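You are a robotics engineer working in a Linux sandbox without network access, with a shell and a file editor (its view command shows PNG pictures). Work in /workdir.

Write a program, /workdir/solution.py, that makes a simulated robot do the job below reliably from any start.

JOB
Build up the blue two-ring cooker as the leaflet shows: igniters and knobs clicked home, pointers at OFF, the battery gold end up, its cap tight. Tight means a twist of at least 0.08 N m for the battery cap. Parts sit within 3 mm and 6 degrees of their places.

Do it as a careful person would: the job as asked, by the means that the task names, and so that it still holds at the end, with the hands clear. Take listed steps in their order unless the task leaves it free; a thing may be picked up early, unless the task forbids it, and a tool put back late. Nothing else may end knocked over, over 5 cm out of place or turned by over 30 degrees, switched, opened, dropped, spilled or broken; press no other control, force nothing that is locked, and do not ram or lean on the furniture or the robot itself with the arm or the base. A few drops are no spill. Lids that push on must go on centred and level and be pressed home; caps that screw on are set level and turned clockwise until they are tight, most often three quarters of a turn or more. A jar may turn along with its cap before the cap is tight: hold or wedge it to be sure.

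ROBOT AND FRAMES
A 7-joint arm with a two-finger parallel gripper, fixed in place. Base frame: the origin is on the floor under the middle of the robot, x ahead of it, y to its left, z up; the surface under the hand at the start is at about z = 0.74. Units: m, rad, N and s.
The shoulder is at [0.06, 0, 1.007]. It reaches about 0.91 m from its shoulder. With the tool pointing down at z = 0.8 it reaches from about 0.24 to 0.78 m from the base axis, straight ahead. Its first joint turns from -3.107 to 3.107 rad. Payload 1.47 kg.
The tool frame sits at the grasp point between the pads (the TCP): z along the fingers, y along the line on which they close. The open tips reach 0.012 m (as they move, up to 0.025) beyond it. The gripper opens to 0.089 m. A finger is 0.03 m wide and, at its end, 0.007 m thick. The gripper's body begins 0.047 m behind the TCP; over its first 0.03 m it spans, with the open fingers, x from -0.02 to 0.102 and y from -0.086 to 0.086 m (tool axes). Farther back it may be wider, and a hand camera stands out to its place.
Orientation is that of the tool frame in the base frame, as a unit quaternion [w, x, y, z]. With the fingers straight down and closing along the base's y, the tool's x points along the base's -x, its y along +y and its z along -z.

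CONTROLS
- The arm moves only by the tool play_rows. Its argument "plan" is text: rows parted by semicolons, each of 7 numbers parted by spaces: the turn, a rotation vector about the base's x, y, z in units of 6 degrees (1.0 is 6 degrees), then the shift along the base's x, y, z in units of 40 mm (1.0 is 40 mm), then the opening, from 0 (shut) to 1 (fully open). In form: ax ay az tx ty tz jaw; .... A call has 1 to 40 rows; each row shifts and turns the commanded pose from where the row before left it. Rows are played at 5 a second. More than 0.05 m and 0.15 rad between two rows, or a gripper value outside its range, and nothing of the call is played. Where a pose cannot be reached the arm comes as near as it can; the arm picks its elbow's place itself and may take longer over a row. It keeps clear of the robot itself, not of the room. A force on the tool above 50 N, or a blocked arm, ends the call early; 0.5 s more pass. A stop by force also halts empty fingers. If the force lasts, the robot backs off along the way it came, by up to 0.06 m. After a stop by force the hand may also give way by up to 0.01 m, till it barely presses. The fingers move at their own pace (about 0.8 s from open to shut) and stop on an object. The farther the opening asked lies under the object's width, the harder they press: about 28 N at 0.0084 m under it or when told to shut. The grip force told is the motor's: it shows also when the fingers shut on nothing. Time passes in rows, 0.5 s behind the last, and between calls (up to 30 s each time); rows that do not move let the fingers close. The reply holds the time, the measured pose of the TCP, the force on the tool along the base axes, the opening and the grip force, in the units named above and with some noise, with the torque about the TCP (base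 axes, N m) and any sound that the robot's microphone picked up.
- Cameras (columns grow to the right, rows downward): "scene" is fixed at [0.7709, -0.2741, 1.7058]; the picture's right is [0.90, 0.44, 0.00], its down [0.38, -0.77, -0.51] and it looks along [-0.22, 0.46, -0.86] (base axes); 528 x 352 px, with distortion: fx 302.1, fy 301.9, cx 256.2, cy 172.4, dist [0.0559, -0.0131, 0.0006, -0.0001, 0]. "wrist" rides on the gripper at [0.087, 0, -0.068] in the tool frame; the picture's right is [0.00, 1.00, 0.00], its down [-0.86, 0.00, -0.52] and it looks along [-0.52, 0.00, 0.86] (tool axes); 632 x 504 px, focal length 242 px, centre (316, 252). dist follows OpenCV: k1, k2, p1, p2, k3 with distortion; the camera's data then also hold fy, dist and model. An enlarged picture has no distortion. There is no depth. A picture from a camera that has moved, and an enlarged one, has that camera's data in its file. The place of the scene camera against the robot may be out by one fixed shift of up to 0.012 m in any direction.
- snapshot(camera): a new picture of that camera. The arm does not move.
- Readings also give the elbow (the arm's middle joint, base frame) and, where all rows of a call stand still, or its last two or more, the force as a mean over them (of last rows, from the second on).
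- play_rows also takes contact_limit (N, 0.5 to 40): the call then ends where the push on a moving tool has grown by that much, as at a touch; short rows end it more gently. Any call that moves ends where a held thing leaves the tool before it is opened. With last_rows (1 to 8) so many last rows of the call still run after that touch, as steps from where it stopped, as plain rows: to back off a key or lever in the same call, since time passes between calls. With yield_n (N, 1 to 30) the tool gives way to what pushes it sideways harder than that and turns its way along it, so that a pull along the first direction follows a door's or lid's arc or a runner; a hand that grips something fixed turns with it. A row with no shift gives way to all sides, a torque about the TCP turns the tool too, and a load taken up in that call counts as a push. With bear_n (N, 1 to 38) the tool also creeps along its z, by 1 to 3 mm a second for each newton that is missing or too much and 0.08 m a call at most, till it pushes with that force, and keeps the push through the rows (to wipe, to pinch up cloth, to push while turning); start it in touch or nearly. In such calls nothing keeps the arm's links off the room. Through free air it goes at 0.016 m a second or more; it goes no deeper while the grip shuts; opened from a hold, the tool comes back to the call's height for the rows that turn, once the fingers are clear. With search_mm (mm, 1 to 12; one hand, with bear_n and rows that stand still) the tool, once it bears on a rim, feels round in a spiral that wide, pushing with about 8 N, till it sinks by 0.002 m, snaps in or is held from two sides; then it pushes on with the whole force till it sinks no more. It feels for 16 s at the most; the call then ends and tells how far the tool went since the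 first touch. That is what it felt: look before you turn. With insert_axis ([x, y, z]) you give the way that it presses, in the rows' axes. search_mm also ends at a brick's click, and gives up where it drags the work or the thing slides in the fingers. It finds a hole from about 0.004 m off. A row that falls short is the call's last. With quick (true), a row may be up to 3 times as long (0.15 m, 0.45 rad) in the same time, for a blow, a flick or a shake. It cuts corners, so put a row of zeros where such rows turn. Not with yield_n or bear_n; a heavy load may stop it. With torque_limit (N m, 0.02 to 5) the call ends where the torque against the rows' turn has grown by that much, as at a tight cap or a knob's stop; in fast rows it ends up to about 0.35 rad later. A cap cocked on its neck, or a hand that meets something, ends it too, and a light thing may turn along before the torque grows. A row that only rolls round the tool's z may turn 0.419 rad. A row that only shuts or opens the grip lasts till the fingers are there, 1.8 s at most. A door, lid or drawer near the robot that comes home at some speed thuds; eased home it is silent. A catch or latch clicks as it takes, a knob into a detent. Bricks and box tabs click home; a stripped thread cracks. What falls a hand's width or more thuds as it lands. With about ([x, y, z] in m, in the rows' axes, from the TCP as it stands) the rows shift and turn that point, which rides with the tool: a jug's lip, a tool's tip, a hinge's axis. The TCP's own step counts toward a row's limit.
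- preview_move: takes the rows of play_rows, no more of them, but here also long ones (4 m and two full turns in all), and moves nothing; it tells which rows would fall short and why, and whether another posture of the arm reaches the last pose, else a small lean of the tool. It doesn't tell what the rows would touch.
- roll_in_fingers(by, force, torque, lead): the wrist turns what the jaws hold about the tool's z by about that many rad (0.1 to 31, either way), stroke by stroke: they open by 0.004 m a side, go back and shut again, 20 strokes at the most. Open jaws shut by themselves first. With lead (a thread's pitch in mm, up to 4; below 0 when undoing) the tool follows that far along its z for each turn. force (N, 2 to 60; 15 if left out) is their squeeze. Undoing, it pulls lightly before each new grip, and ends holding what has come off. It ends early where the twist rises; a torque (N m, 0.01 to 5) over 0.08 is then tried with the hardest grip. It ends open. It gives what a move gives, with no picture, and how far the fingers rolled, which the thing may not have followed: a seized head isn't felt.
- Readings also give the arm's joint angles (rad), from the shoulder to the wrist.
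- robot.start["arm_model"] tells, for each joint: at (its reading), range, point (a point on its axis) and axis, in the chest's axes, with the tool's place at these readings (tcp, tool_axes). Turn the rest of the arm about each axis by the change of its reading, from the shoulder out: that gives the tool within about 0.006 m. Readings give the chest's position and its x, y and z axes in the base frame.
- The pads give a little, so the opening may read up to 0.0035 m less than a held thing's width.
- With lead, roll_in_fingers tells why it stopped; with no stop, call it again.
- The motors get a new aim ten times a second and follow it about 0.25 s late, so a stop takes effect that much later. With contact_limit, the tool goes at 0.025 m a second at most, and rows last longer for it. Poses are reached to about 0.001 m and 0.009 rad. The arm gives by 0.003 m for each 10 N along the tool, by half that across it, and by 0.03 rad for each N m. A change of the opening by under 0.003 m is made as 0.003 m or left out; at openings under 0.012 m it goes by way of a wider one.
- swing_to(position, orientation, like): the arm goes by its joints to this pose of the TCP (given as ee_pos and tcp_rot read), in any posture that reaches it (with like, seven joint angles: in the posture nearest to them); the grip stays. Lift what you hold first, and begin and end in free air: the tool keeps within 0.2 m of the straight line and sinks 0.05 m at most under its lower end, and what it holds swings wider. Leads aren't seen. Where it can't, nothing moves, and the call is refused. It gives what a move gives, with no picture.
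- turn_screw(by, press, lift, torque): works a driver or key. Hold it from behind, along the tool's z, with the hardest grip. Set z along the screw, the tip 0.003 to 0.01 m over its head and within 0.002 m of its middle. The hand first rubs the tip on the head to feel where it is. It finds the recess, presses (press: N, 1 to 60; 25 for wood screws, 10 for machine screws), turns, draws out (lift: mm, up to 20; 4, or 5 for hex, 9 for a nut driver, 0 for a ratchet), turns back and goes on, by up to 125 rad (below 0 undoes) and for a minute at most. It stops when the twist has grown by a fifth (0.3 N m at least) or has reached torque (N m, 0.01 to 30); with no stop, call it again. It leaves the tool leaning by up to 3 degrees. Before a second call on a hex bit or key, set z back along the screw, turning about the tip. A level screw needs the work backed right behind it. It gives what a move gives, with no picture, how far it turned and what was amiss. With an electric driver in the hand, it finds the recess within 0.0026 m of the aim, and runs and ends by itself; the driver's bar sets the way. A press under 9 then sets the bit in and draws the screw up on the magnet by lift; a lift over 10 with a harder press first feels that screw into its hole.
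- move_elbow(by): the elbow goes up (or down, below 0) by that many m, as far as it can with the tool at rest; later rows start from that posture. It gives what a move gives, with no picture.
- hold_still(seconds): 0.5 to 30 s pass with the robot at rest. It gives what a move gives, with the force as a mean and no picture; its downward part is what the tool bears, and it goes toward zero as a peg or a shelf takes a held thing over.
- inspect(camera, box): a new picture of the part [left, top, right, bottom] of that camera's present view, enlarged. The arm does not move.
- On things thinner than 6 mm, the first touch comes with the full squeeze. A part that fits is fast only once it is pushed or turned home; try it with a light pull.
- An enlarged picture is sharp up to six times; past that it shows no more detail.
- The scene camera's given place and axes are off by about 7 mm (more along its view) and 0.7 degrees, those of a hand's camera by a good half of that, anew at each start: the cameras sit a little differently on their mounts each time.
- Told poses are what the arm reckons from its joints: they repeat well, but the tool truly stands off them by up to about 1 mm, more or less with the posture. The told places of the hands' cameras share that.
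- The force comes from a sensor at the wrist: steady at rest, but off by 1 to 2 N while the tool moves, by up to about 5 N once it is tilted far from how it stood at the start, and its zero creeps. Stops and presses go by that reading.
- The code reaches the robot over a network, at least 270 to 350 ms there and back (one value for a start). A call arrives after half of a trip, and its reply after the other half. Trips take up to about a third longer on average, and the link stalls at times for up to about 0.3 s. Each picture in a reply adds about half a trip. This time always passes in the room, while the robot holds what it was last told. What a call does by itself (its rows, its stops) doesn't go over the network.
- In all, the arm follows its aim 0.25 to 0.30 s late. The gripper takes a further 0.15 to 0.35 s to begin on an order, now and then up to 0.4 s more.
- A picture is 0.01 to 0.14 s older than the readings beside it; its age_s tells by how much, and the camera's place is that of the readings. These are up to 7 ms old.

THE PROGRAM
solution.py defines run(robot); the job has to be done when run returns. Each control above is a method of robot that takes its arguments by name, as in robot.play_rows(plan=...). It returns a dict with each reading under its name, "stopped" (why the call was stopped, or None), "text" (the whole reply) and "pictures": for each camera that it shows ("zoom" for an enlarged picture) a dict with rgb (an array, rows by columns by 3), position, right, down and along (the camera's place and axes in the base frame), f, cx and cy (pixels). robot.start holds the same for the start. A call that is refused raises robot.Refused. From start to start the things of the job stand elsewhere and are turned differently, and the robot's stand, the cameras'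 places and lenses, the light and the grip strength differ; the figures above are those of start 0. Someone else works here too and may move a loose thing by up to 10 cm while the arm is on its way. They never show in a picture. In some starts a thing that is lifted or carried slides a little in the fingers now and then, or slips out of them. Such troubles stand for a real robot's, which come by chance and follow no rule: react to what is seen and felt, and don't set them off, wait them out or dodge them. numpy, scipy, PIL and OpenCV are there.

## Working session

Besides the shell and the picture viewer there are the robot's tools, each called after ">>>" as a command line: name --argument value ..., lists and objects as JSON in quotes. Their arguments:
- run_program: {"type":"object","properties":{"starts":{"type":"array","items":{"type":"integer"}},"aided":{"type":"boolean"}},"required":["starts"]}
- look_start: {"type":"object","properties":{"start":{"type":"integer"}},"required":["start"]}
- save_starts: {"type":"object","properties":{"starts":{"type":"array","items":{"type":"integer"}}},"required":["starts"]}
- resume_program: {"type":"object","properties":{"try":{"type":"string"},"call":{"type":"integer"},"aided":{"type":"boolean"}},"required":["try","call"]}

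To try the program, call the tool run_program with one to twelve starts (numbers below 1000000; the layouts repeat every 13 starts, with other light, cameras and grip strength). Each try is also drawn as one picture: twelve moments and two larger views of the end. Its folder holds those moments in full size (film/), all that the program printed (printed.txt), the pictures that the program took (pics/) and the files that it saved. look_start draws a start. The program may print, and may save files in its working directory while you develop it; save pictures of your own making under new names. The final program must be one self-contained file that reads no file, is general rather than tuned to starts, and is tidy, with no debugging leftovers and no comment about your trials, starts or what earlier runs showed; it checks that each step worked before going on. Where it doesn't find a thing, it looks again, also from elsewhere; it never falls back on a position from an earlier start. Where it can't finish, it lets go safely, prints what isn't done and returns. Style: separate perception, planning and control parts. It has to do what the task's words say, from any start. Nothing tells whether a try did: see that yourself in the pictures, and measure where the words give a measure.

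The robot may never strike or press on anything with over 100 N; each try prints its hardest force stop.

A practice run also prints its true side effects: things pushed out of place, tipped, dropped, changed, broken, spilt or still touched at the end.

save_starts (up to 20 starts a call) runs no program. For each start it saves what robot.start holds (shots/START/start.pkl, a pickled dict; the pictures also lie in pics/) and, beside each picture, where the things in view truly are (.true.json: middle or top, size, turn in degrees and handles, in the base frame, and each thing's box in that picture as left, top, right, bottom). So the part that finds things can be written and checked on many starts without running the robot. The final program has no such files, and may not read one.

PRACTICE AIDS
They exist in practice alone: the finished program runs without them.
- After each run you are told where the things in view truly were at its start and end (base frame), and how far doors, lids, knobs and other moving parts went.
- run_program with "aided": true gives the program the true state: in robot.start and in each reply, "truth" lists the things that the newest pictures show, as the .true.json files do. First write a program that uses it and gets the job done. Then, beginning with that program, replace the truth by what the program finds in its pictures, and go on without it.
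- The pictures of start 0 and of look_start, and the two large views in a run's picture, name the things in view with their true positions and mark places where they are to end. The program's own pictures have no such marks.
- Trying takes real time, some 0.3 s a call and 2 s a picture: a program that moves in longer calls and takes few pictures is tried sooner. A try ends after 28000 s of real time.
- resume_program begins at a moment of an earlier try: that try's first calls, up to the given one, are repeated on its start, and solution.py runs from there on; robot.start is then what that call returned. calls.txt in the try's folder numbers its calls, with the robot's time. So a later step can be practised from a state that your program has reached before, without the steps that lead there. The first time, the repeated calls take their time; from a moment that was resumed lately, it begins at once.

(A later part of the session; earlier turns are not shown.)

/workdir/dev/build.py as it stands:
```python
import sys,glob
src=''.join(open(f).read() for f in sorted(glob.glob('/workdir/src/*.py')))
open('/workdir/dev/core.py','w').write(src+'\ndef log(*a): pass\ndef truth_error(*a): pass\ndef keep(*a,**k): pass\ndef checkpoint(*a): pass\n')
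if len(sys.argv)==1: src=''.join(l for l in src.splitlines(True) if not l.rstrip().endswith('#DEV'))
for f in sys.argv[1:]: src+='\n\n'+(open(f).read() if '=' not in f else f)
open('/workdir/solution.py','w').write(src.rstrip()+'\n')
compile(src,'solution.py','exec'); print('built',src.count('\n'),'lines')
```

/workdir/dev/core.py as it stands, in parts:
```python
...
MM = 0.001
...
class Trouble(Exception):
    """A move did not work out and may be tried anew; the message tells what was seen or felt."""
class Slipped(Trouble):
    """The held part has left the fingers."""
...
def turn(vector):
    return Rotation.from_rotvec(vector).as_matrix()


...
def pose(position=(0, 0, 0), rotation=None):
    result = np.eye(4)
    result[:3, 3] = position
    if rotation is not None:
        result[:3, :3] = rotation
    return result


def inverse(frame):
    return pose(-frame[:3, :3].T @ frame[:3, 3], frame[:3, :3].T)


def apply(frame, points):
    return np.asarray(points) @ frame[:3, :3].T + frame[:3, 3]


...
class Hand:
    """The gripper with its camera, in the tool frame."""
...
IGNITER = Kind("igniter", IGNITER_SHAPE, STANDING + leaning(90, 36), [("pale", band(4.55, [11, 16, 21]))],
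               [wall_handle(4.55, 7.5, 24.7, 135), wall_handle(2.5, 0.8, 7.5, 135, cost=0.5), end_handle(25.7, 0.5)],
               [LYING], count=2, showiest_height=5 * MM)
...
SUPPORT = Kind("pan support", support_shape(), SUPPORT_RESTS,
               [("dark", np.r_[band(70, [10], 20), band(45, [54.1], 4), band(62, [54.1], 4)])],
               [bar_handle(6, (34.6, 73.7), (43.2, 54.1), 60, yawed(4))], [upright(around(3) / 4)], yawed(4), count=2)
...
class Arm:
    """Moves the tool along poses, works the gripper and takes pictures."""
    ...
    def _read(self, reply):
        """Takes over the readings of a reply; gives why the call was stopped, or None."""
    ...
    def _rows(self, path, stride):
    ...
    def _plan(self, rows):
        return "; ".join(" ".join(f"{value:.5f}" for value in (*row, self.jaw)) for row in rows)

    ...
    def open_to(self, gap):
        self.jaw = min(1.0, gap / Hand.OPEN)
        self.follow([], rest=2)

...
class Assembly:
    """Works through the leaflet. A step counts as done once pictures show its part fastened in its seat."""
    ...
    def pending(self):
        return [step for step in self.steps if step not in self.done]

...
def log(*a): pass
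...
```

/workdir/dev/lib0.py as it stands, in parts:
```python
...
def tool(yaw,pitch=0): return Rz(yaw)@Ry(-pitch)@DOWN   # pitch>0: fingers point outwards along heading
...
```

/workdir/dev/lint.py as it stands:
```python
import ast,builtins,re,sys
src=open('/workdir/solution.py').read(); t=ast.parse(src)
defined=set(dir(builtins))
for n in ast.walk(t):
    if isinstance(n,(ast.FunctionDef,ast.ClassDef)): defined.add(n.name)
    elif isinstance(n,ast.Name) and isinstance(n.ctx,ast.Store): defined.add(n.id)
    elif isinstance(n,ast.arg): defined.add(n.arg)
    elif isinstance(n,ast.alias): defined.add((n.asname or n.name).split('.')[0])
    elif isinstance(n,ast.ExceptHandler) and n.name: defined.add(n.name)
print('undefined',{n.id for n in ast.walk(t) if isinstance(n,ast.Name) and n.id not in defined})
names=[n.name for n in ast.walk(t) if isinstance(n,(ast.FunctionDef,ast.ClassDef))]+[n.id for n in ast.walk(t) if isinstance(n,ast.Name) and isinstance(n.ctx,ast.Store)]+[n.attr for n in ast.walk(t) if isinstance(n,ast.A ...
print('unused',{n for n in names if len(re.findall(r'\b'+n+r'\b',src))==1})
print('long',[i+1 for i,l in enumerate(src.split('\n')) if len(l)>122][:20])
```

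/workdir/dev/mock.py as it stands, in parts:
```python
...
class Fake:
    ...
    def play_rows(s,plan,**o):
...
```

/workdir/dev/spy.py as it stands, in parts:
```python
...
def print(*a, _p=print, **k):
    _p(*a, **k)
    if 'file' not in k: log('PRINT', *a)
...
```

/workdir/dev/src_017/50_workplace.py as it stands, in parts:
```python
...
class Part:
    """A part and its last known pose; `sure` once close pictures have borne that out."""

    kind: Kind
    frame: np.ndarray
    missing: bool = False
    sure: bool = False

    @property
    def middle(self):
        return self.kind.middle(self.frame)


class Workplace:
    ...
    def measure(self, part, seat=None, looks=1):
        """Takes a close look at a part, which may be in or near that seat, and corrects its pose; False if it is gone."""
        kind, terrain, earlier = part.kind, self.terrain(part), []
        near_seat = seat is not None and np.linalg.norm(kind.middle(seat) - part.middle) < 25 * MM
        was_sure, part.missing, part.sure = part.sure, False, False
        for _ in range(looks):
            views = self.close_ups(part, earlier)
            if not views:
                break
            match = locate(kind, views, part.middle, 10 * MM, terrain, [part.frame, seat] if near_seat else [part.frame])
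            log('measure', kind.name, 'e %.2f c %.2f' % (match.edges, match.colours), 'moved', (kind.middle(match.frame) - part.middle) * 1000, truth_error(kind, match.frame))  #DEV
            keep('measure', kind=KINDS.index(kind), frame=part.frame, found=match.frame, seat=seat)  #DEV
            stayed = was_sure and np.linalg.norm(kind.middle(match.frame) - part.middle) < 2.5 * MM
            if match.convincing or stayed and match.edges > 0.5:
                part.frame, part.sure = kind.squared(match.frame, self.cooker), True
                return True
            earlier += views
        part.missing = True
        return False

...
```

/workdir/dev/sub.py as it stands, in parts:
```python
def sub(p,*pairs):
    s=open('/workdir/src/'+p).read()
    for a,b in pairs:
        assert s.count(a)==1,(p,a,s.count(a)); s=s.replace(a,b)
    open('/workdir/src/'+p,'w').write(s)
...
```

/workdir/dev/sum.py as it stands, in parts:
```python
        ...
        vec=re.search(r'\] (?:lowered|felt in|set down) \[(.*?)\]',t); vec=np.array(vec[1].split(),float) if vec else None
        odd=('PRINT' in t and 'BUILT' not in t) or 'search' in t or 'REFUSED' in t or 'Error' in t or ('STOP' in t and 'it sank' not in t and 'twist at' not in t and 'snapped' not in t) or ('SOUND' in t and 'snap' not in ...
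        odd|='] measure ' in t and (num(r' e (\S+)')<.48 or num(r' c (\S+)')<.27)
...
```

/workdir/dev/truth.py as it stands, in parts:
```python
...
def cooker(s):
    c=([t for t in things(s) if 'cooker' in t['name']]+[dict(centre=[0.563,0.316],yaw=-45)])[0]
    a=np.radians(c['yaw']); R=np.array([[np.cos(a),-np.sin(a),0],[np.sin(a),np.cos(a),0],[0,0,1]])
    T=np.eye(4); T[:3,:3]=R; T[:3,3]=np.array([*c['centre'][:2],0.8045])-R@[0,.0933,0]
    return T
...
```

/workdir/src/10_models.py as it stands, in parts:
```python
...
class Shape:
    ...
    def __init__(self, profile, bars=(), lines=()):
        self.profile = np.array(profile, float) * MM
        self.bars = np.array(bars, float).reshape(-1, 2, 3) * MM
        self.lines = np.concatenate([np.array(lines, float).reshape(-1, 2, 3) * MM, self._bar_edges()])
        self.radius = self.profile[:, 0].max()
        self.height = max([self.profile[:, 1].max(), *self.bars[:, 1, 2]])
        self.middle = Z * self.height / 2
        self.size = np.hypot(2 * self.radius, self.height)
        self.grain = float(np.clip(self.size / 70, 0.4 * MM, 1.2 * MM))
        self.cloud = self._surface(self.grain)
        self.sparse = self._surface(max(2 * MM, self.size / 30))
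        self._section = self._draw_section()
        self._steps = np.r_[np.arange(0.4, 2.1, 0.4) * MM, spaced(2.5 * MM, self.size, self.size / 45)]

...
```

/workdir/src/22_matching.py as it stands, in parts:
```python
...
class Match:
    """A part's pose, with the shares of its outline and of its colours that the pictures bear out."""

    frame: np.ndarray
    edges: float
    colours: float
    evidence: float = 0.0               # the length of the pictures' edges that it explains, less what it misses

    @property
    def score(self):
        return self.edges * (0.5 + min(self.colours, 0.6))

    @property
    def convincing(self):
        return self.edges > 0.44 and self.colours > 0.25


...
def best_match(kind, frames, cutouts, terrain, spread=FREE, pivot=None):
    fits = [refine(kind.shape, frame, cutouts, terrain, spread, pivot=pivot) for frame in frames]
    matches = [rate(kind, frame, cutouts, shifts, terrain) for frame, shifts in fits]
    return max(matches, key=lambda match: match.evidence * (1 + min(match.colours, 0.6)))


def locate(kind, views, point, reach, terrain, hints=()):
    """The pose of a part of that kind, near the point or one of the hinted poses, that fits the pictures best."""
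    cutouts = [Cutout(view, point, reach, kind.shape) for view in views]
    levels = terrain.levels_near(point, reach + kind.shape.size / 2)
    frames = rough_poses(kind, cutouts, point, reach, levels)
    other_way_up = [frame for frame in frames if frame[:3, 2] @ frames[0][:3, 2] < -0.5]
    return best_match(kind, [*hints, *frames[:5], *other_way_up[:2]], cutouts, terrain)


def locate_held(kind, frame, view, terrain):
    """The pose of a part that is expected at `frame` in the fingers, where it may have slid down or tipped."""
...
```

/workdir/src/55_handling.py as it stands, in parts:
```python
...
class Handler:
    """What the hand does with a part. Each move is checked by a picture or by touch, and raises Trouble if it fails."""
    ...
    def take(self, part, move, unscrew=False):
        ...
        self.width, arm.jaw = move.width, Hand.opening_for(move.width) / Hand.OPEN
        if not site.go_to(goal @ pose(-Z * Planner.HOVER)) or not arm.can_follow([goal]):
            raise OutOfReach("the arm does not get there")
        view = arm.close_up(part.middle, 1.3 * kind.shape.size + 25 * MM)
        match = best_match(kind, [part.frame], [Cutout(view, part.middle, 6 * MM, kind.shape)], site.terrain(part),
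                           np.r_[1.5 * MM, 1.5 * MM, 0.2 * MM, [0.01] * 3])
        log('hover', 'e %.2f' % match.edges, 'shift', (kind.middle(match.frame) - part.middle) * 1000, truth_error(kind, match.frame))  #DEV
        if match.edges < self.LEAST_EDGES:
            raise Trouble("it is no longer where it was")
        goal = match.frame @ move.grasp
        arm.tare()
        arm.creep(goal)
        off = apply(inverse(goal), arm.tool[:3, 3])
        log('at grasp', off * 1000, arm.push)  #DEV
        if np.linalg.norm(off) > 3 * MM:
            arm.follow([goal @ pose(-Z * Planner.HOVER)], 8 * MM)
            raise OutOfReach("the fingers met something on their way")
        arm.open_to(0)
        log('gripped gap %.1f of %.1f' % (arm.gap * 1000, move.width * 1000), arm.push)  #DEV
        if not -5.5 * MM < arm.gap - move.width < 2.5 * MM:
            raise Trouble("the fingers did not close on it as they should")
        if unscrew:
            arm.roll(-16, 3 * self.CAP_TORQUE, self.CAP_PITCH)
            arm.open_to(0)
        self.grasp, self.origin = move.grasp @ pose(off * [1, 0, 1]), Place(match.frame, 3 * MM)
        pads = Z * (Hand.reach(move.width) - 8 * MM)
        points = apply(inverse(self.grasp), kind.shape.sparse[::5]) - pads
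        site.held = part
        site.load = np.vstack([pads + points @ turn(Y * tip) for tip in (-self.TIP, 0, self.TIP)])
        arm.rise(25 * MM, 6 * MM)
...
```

```bash
cd /workdir/dev; cat /tmp/h5.txt /tmp/t9.txt; python3 - <<'E'
from sub import *
sub('10_models.py',
("""        self.middle = Z * self.height / 2
""","""        self.middle = Z * self.height / 2
        widest = self.profile[self.profile[:, 0] == self.radius, 1]
        self.flip = pose(Z * (widest.min() + widest.max()), turn(X * np.pi))  # turns it over and keeps its widest wall
"""))
sub('22_matching.py',
("""    other_way_up = [frame for frame in frames if frame[:3, 2] @ frames[0][:3, 2] < -0.5]
    return best_match(kind, [*hints, *frames[:5], *other_way_up[:2]], cutouts, terrain)
""","""    other_way_up = [frame for frame in frames if frame[:3, 2] @ frames[0][:3, 2] < -0.5]
    match = best_match(kind, [*hints, *frames[:5], *other_way_up[:1]], cutouts, terrain)
    flipped = best_match(kind, [match.frame @ kind.shape.flip], cutouts, terrain)
    return flipped if flipped.weight > 1.1 * match.weight else match
"""),
("""    return max(matches, key=lambda match: match.evidence * (1 + min(match.colours, 0.6)))
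""","""    return max(matches, key=lambda match: match.weight)
"""),
("""    @property
    def convincing(self):
""","""    @property
    def weight(self):
        \"\"\"Ranks poses of one part in the same pictures, where `score` ranks different places.\"\"\"
        return max(self.evidence, 0) * (1 + min(self.colours, 0.6))

    @property
    def convincing(self):
"""))
sub('50_workplace.py',
("""    sure: bool = False

""","""    sure: bool = False
    mistakes: list = field(default_factory=list)    # where the hand went for it in vain

"""),
("""            stayed = was_sure and np.linalg.norm(kind.middle(match.frame) - part.middle) < 2.5 * MM
            if match.convincing or stayed and match.edges > 0.5:
""","""            middle = kind.middle(match.frame)
            stayed = was_sure and np.linalg.norm(middle - part.middle) < 2.5 * MM
            suspect = sum(np.linalg.norm(middle - spot) < 6 * MM for spot in part.mistakes) > 1
            if match.convincing and not suspect or match.edges > 0.5 and (match.convincing or stayed):
"""))
sub('55_handling.py',
("""            raise Trouble("it is no longer where it was")
""","""            part.mistakes.append(part.middle)
            raise Trouble("it is no longer where it was")
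"""),
("""            raise Trouble("the fingers did not close on it as they should")
""","""            part.mistakes.append(part.middle)
            raise Trouble("the fingers did not close on it as they should")
"""))
E
ps aux | grep python | head
```

```text
111 horizontal: expected, old, new [0.96 1.18 0.64] [0.6  0.62 0.47] vertical [1.32 0.59 0.45]
/015_start0 111 igniter [-1.5  0.3 -0.4] [-1.6  0.9  0.1] [-1.3  0.7  0.3] e0.55  t1/0
/015_start0 463 large crown [-0.9  0.2  2.6] [-0.7 -0.2  0.1] [-1.2 -0.   0.6] e0.56  t1/1
016_start13 162 igniter [-1.1  1.4 -0.2] [-1.1  0.8 -0.5] [-1.2  0.9 -0.5] e0.47  t90/90
016_start15 109 igniter [0.2 0.5 0. ] [-0.2  9.1 -1.5] [0.  1.1 0. ] e0.39  t1/1
016_start15 243 igniter [-0.1  1.1 -1.3] [ 1.4  1.1 -1.2] [ 0.3  1.1 -0.3] e0.53  t90/90
016_start15 716 knob [-0.8 -0.1 -0.1] [-1.4 -0.9 -1.5] [-0.7 -0.2 -0.7] e0.62  t2/1
016_start20 462 pan support [-0.1 -1.1  5.5] [0.2 0.2 1.1] [0.1 0.3 1.1] e0.68  t4/5
016_start20 496 pan support [-0.4  5.7  8.9] [-0.2  0.3  0.2] [-0.2  0.2 -0.1] e0.64  t16/16
016_start21 560 battery [-0.8 -0.8  0. ] [-1.4 -0.8 -0.9] [-1.  -0.5 -0.6] e0.72  t0/0
016_start23 470 pan support [ 1.4 -1.6  3.9] [ 0.1 -0.5  0.5] [ 0.1 -0.5  0.3] e0.64  t4/4
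016_start23 504 pan support [ 1.1 -1.1  3.1] [-0.1 -0.2  0.1] [-0.1 -0.2 -0. ] e0.61  t3/3
016_start23 601 knob [ 0.8 -0.   3.6] [-0.1 -0.2 -0.2] [ 0.8 -0.2  0.4] e0.57  t2/4
016_start23 654 knob [-2.8 -0.2  2.1] [-1.4 -0.2 -1.8] [-1.7 -0.2 -2. ] e0.67  t2/1
pan support 15789 0.6; large burner cap 6532 1.0; small burner cap 6610 1.3; large crown 7897 1.9; small crown 8155 2.4; battery cap 12936 2.9; knob 22940 5.1; battery 16921 5.4; mixing tube 14387 5.6; igniter 16802 5.8; 
agent     6287  0.0  0.0   4320  2688 ?        S    22:22   0:00 grep python
```

```bash
cd /workdir/dev; sleep 100; cat /tmp/t9.txt | cut -c1-200
```

```text
pan support 15789 0.6; large burner cap 6532 1.0; small burner cap 6610 1.3; large crown 7897 1.9; small crown 8155 2.4; battery cap 12936 2.9; knob 22940 5.1; battery 16921 5.4; mixing tube 14387 5.6
 0 left igniter       tilt  90 | c4.8 w9 pick0 put0 lie[-364   55] | c2.3 w9 pick60 put30 3.9s
 0 right igniter      tilt  90 | c5.2 w9 pick0 put0 lie[-364   55] | c2.3 w9 pick60 put30 3.7s
 0 left mixing tube   tilt  90 | c8.3 w16 pick30 put60 stand[-350   59] | c0.9 w16 pick23 put23 9.3s
 1 left igniter       tilt  90 | c7.4 w26 pick0 put0 lie[299 -36] | c2.1 w9 pick60 put30 3.1s
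 1 right igniter      tilt  90 | c5.2 w9 pick0 put0 lie[-209   55] | c2.5 w9 pick53 put38 3.7s
 1 battery cap        tilt  90 | c4.8 w29 pick22 put67 stand[311 -50] | c0.1 w29 pick0 put0 5.0s
 2 left igniter       tilt  90 | c8.7 w5 pick0 put0 lie[-377  -22] | c2.4 w9 pick53 put38 3.1s
 2 right igniter      tilt  90 | c9.0 w5 pick0 put0 lie[-117   -6] | c2.4 w9 pick53 put38 3.1s
 3 left igniter       tilt  90 | c4.1 w9 pick52 put38 3.2s
 3 right igniter      tilt  90 | c7.5 w26 pick15 put15 lie[117  15] | c1.9 w9 pick68 put23 3.2s
 3 left mixing tube   tilt  90 | c7.7 w16 pick45 put45 stand[-382   12] | c0.9 w16 pick23 put23 8.7s
 3 right mixing tube  tilt  90 | c6.6 w16 pick53 put38 stand[-382   51] | c1.2 w16 pick0 put0 9.2s
 4 left igniter       tilt  90 | c7.2 w26 pick0 put0 lie[-113    8] | c1.9 w9 pick68 put23 3.2s
 4 right igniter      tilt  90 | c6.4 w26 pick0 put0 lie[-113    8] | c1.9 w9 pick68 put23 3.3s
 5 battery            tilt  90 | c6.1 w14 pick8 put8 lie[-365   22] | c3.1 w14 pick68 put23 7.0s
 5 battery cap        tilt  90 | c6.3 w29 pick8 put8 lie[-282  -54] | c3.7 w29 pick30 put60 stand[-382    4] | c0.1 w29 pick0 put0 7.0s
 6 left igniter       tilt  90 | c4.8 w9 pick0 put0 lie[210  97] | c2.3 w9 pick60 put30 3.7s
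 6 right igniter      tilt  90 | c3.7 w9 pick52 put38 0.7s
 6 battery            tilt  90 | c9.8 w14 pick27 put23 lie[290  10] | c3.3 w14 pick68 put23 6.5s
 7 left igniter       tilt  90 | c6.3 w26 pick0 put0 lie[-121    1] | c1.9 w9 pick68 put23 3.4s
 7 right igniter      tilt  90 | c4.5 w9 pick0 put0 lie[-121    1] | c1.9 w9 pick68 put23 3.7s
 8 left igniter       tilt  90 | c5.0 w9 pick0 put0 lie[125  15] | c1.9 w9 pick68 put23 3.2s
 8 right igniter      tilt  89 | c6.1 w9 pick1 put0 lie[290 -64] | c2.4 w9 pick60 put30 3.5s
 8 right mixing tube  tilt  90 | c9.5 w16 pick0 put0 lie[290 -61] | c5.8 w16 pick60 put30 stand[287 -50] | c1.2 w16 pick0 put0 17.4s
 9 left igniter       tilt  90 | c6.8 w26 pick15 put0 lie[117  15] | c1.9 w9 pick68 put23 3.4s
 9 right igniter      tilt  90 | c7.7 w26 pick0 put0 lie[321 -40] | c2.4 w9 pick60 put30 3.2s
 9 left mixing tube   tilt  90 | c5.4 w16 pick22 put67 stand[127   4] | c0.9 w16 pick23 put23 10.4s
10 left igniter       tilt  90 | c4.7 w9 pick0 put0 lie[123  12] | c1.9 w9 pick68 put23 3.6s
10 right igniter      tilt  90 | c6.6 w9 pick8 put8 lie[-370   58] | c2.6 w9 pick60 put30 3.4s
11 left igniter       tilt  90 | c3.9 w9 pick53 put38 0.7s
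11 right igniter      tilt  90 | c6.5 w9 pick0 put0 lie[210  12] | c2.2 w9 pick60 put30 3.5s
12 left igniter       tilt  90 | c4.5 w9 pick0 put0 lie[-113    8] | c1.9 w9 pick68 put23 3.6s
12 right igniter      tilt  90 | c6.4 w26 pick0 put0 lie[-121    8] | c1.9 w9 pick68 put23 3.4s
```

```bash
cd /workdir/dev; cat > drop.py <<'E'
DROP_P = 0.45; DROPPED = set(); RNG = None
_follow, _hover, _advance, _build = Arm.follow, Handler.hover_over, Assembly.advance, Assembly.build
Assembly.ROUNDS = 10
def advance(self, step):
    global STEP; STEP = step; _advance(self, step)
def hover(self, place, height):
    global RNG
    if RNG is None: RNG = np.random.default_rng(int(abs(self.site.cooker[:3, 3].sum()) * 1e7))
    if STEP not in DROPPED and RNG.random() < (0.25 if STEP.kind in (IGNITER, SUPPORT) else DROP_P): self.arm.drop = self.width; DROPPED.add(STEP)
    try: return _hover(self, place, height)
    finally: self.arm.drop = None
def follow(self, path, stride=0.04, rest=0, **options):
    rows = self._rows(path, stride)
    if not getattr(self, 'drop', None) or len(rows) < 5 or options: return _follow(self, path, stride, rest, **options)
    k = int(RNG.integers(1, min(len(rows) - 2, 30))); first = self._plan(rows[:k]); self.jaw = (self.drop + 5 * MM) / Hand.OPEN
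    self._read(self.robot.play_rows(plan=first + '; ' + self._plan((rows[k:k + 3] + [np.zeros(6)] * 5)[:6])))
    log('DROP row', k, 'of', len(rows), apply(inverse(SPY.site.cooker), self.tool[:3, 3]) * 1000)
    self.drop = None; self.open_to(0); raise Slipped('dropped for practice')
def build(self):
    for _ in range(4):
        try: return _build(self)
        except Stuck as e:
            print('GAVE UP', e); s = self.pending[0]; self.done.add(s); self.fastened.add(s)
Arm.follow, Handler.hover_over, Assembly.advance, Assembly.build = follow, hover, advance, build
E
sed -i "s/odd=('PRINT' in t/odd='DROP' in t or ('PRINT' in t/" sum.py
cd ..; python3 dev/build.py; python3 dev/lint.py; cd dev; export OMP_NUM_THREADS=1 OPENBLAS_NUM_THREADS=1; (python3 mock.py 5 1 0.15 > /tmp/mock1.txt 2>&1 &) ; python3 m1.py 017_start32,017_start37,017_start30 cap igniter crown; sleep 20; cat /tmp/mock1.txt
```

```text
built 2113 lines
undefined set()
unused {'run'}
long [1342, 1385, 1971]
32 372 large burner cap e0.63 c0.71 old [-0.3  1.  -5.4] t1/180 new [-0.1  0.9 -1.1] t180/180 d 4.3 179
32 402 large burner cap e0.65 c0.88 old [-0.   0.7 -4.7] t0/180 new [ 0.   0.6 -0.6] t180/180 d 4.1 180
32 716 large burner cap e0.65 c0.16 old [ 0.2  0.8 -4.8] t0/180 new [ 0.1  0.7 -0.9] t180/180 d 3.9 180
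37 208 igniter e0.41 c0.57 old [  99.3 -359.1  -72.6] t90/0 new [  99.3 -359.1  -72.6] t90/0 d 0.0 0
37 214 igniter e0.40 c0.58 old [  99.3 -359.2  -72.6] t91/0 new [  99.3 -359.2  -72.6] t91/0 d 0.0 0
37 229 igniter e0.40 c0.55 old [  99.2 -359.   -72.3] t90/0 new [  99.2 -359.   -72.3] t90/0 d 0.0 0
('battery cap', True) 6 edges [0.64 0.69 0.69] colours [0.76 0.81 0.85] 1.4s
('igniter', False) 17 edges [0.4  0.4  0.41] colours [0.   0.05 0.09] 0.7s
('igniter', True) 24 edges [0.47 0.48 0.5 ] colours [0.4 0.4 0.4] 0.8s
('large burner cap', True) 10 edges [0.63 0.65 0.65] colours [0.16 0.22 0.47] 1.6s
('large crown', True) 7 edges [0.55 0.62 0.64] colours [0.4 0.4 0.4] 2.1s
('small burner cap', True) 9 edges [0.75 0.75 0.75] colours [0.79 0.84 0.87] 1.6s
('small crown', True) 6 edges [0.65 0.68 0.68] colours [0.4 0.4 0.4] 2.0s
battery cap: it slipped out of the fingers
The cooker is built up.
5 calls 518 rounds [3, 3, 2, 2, 2, 2, 3, 3, 3, 3, 3, 3, 3, 3] 68s
```

```bash
cd /workdir; python3 dev/build.py dev/spy.py dev/drop.py; cp -r src dev/src_018
```

```text
built 2228 lines
```

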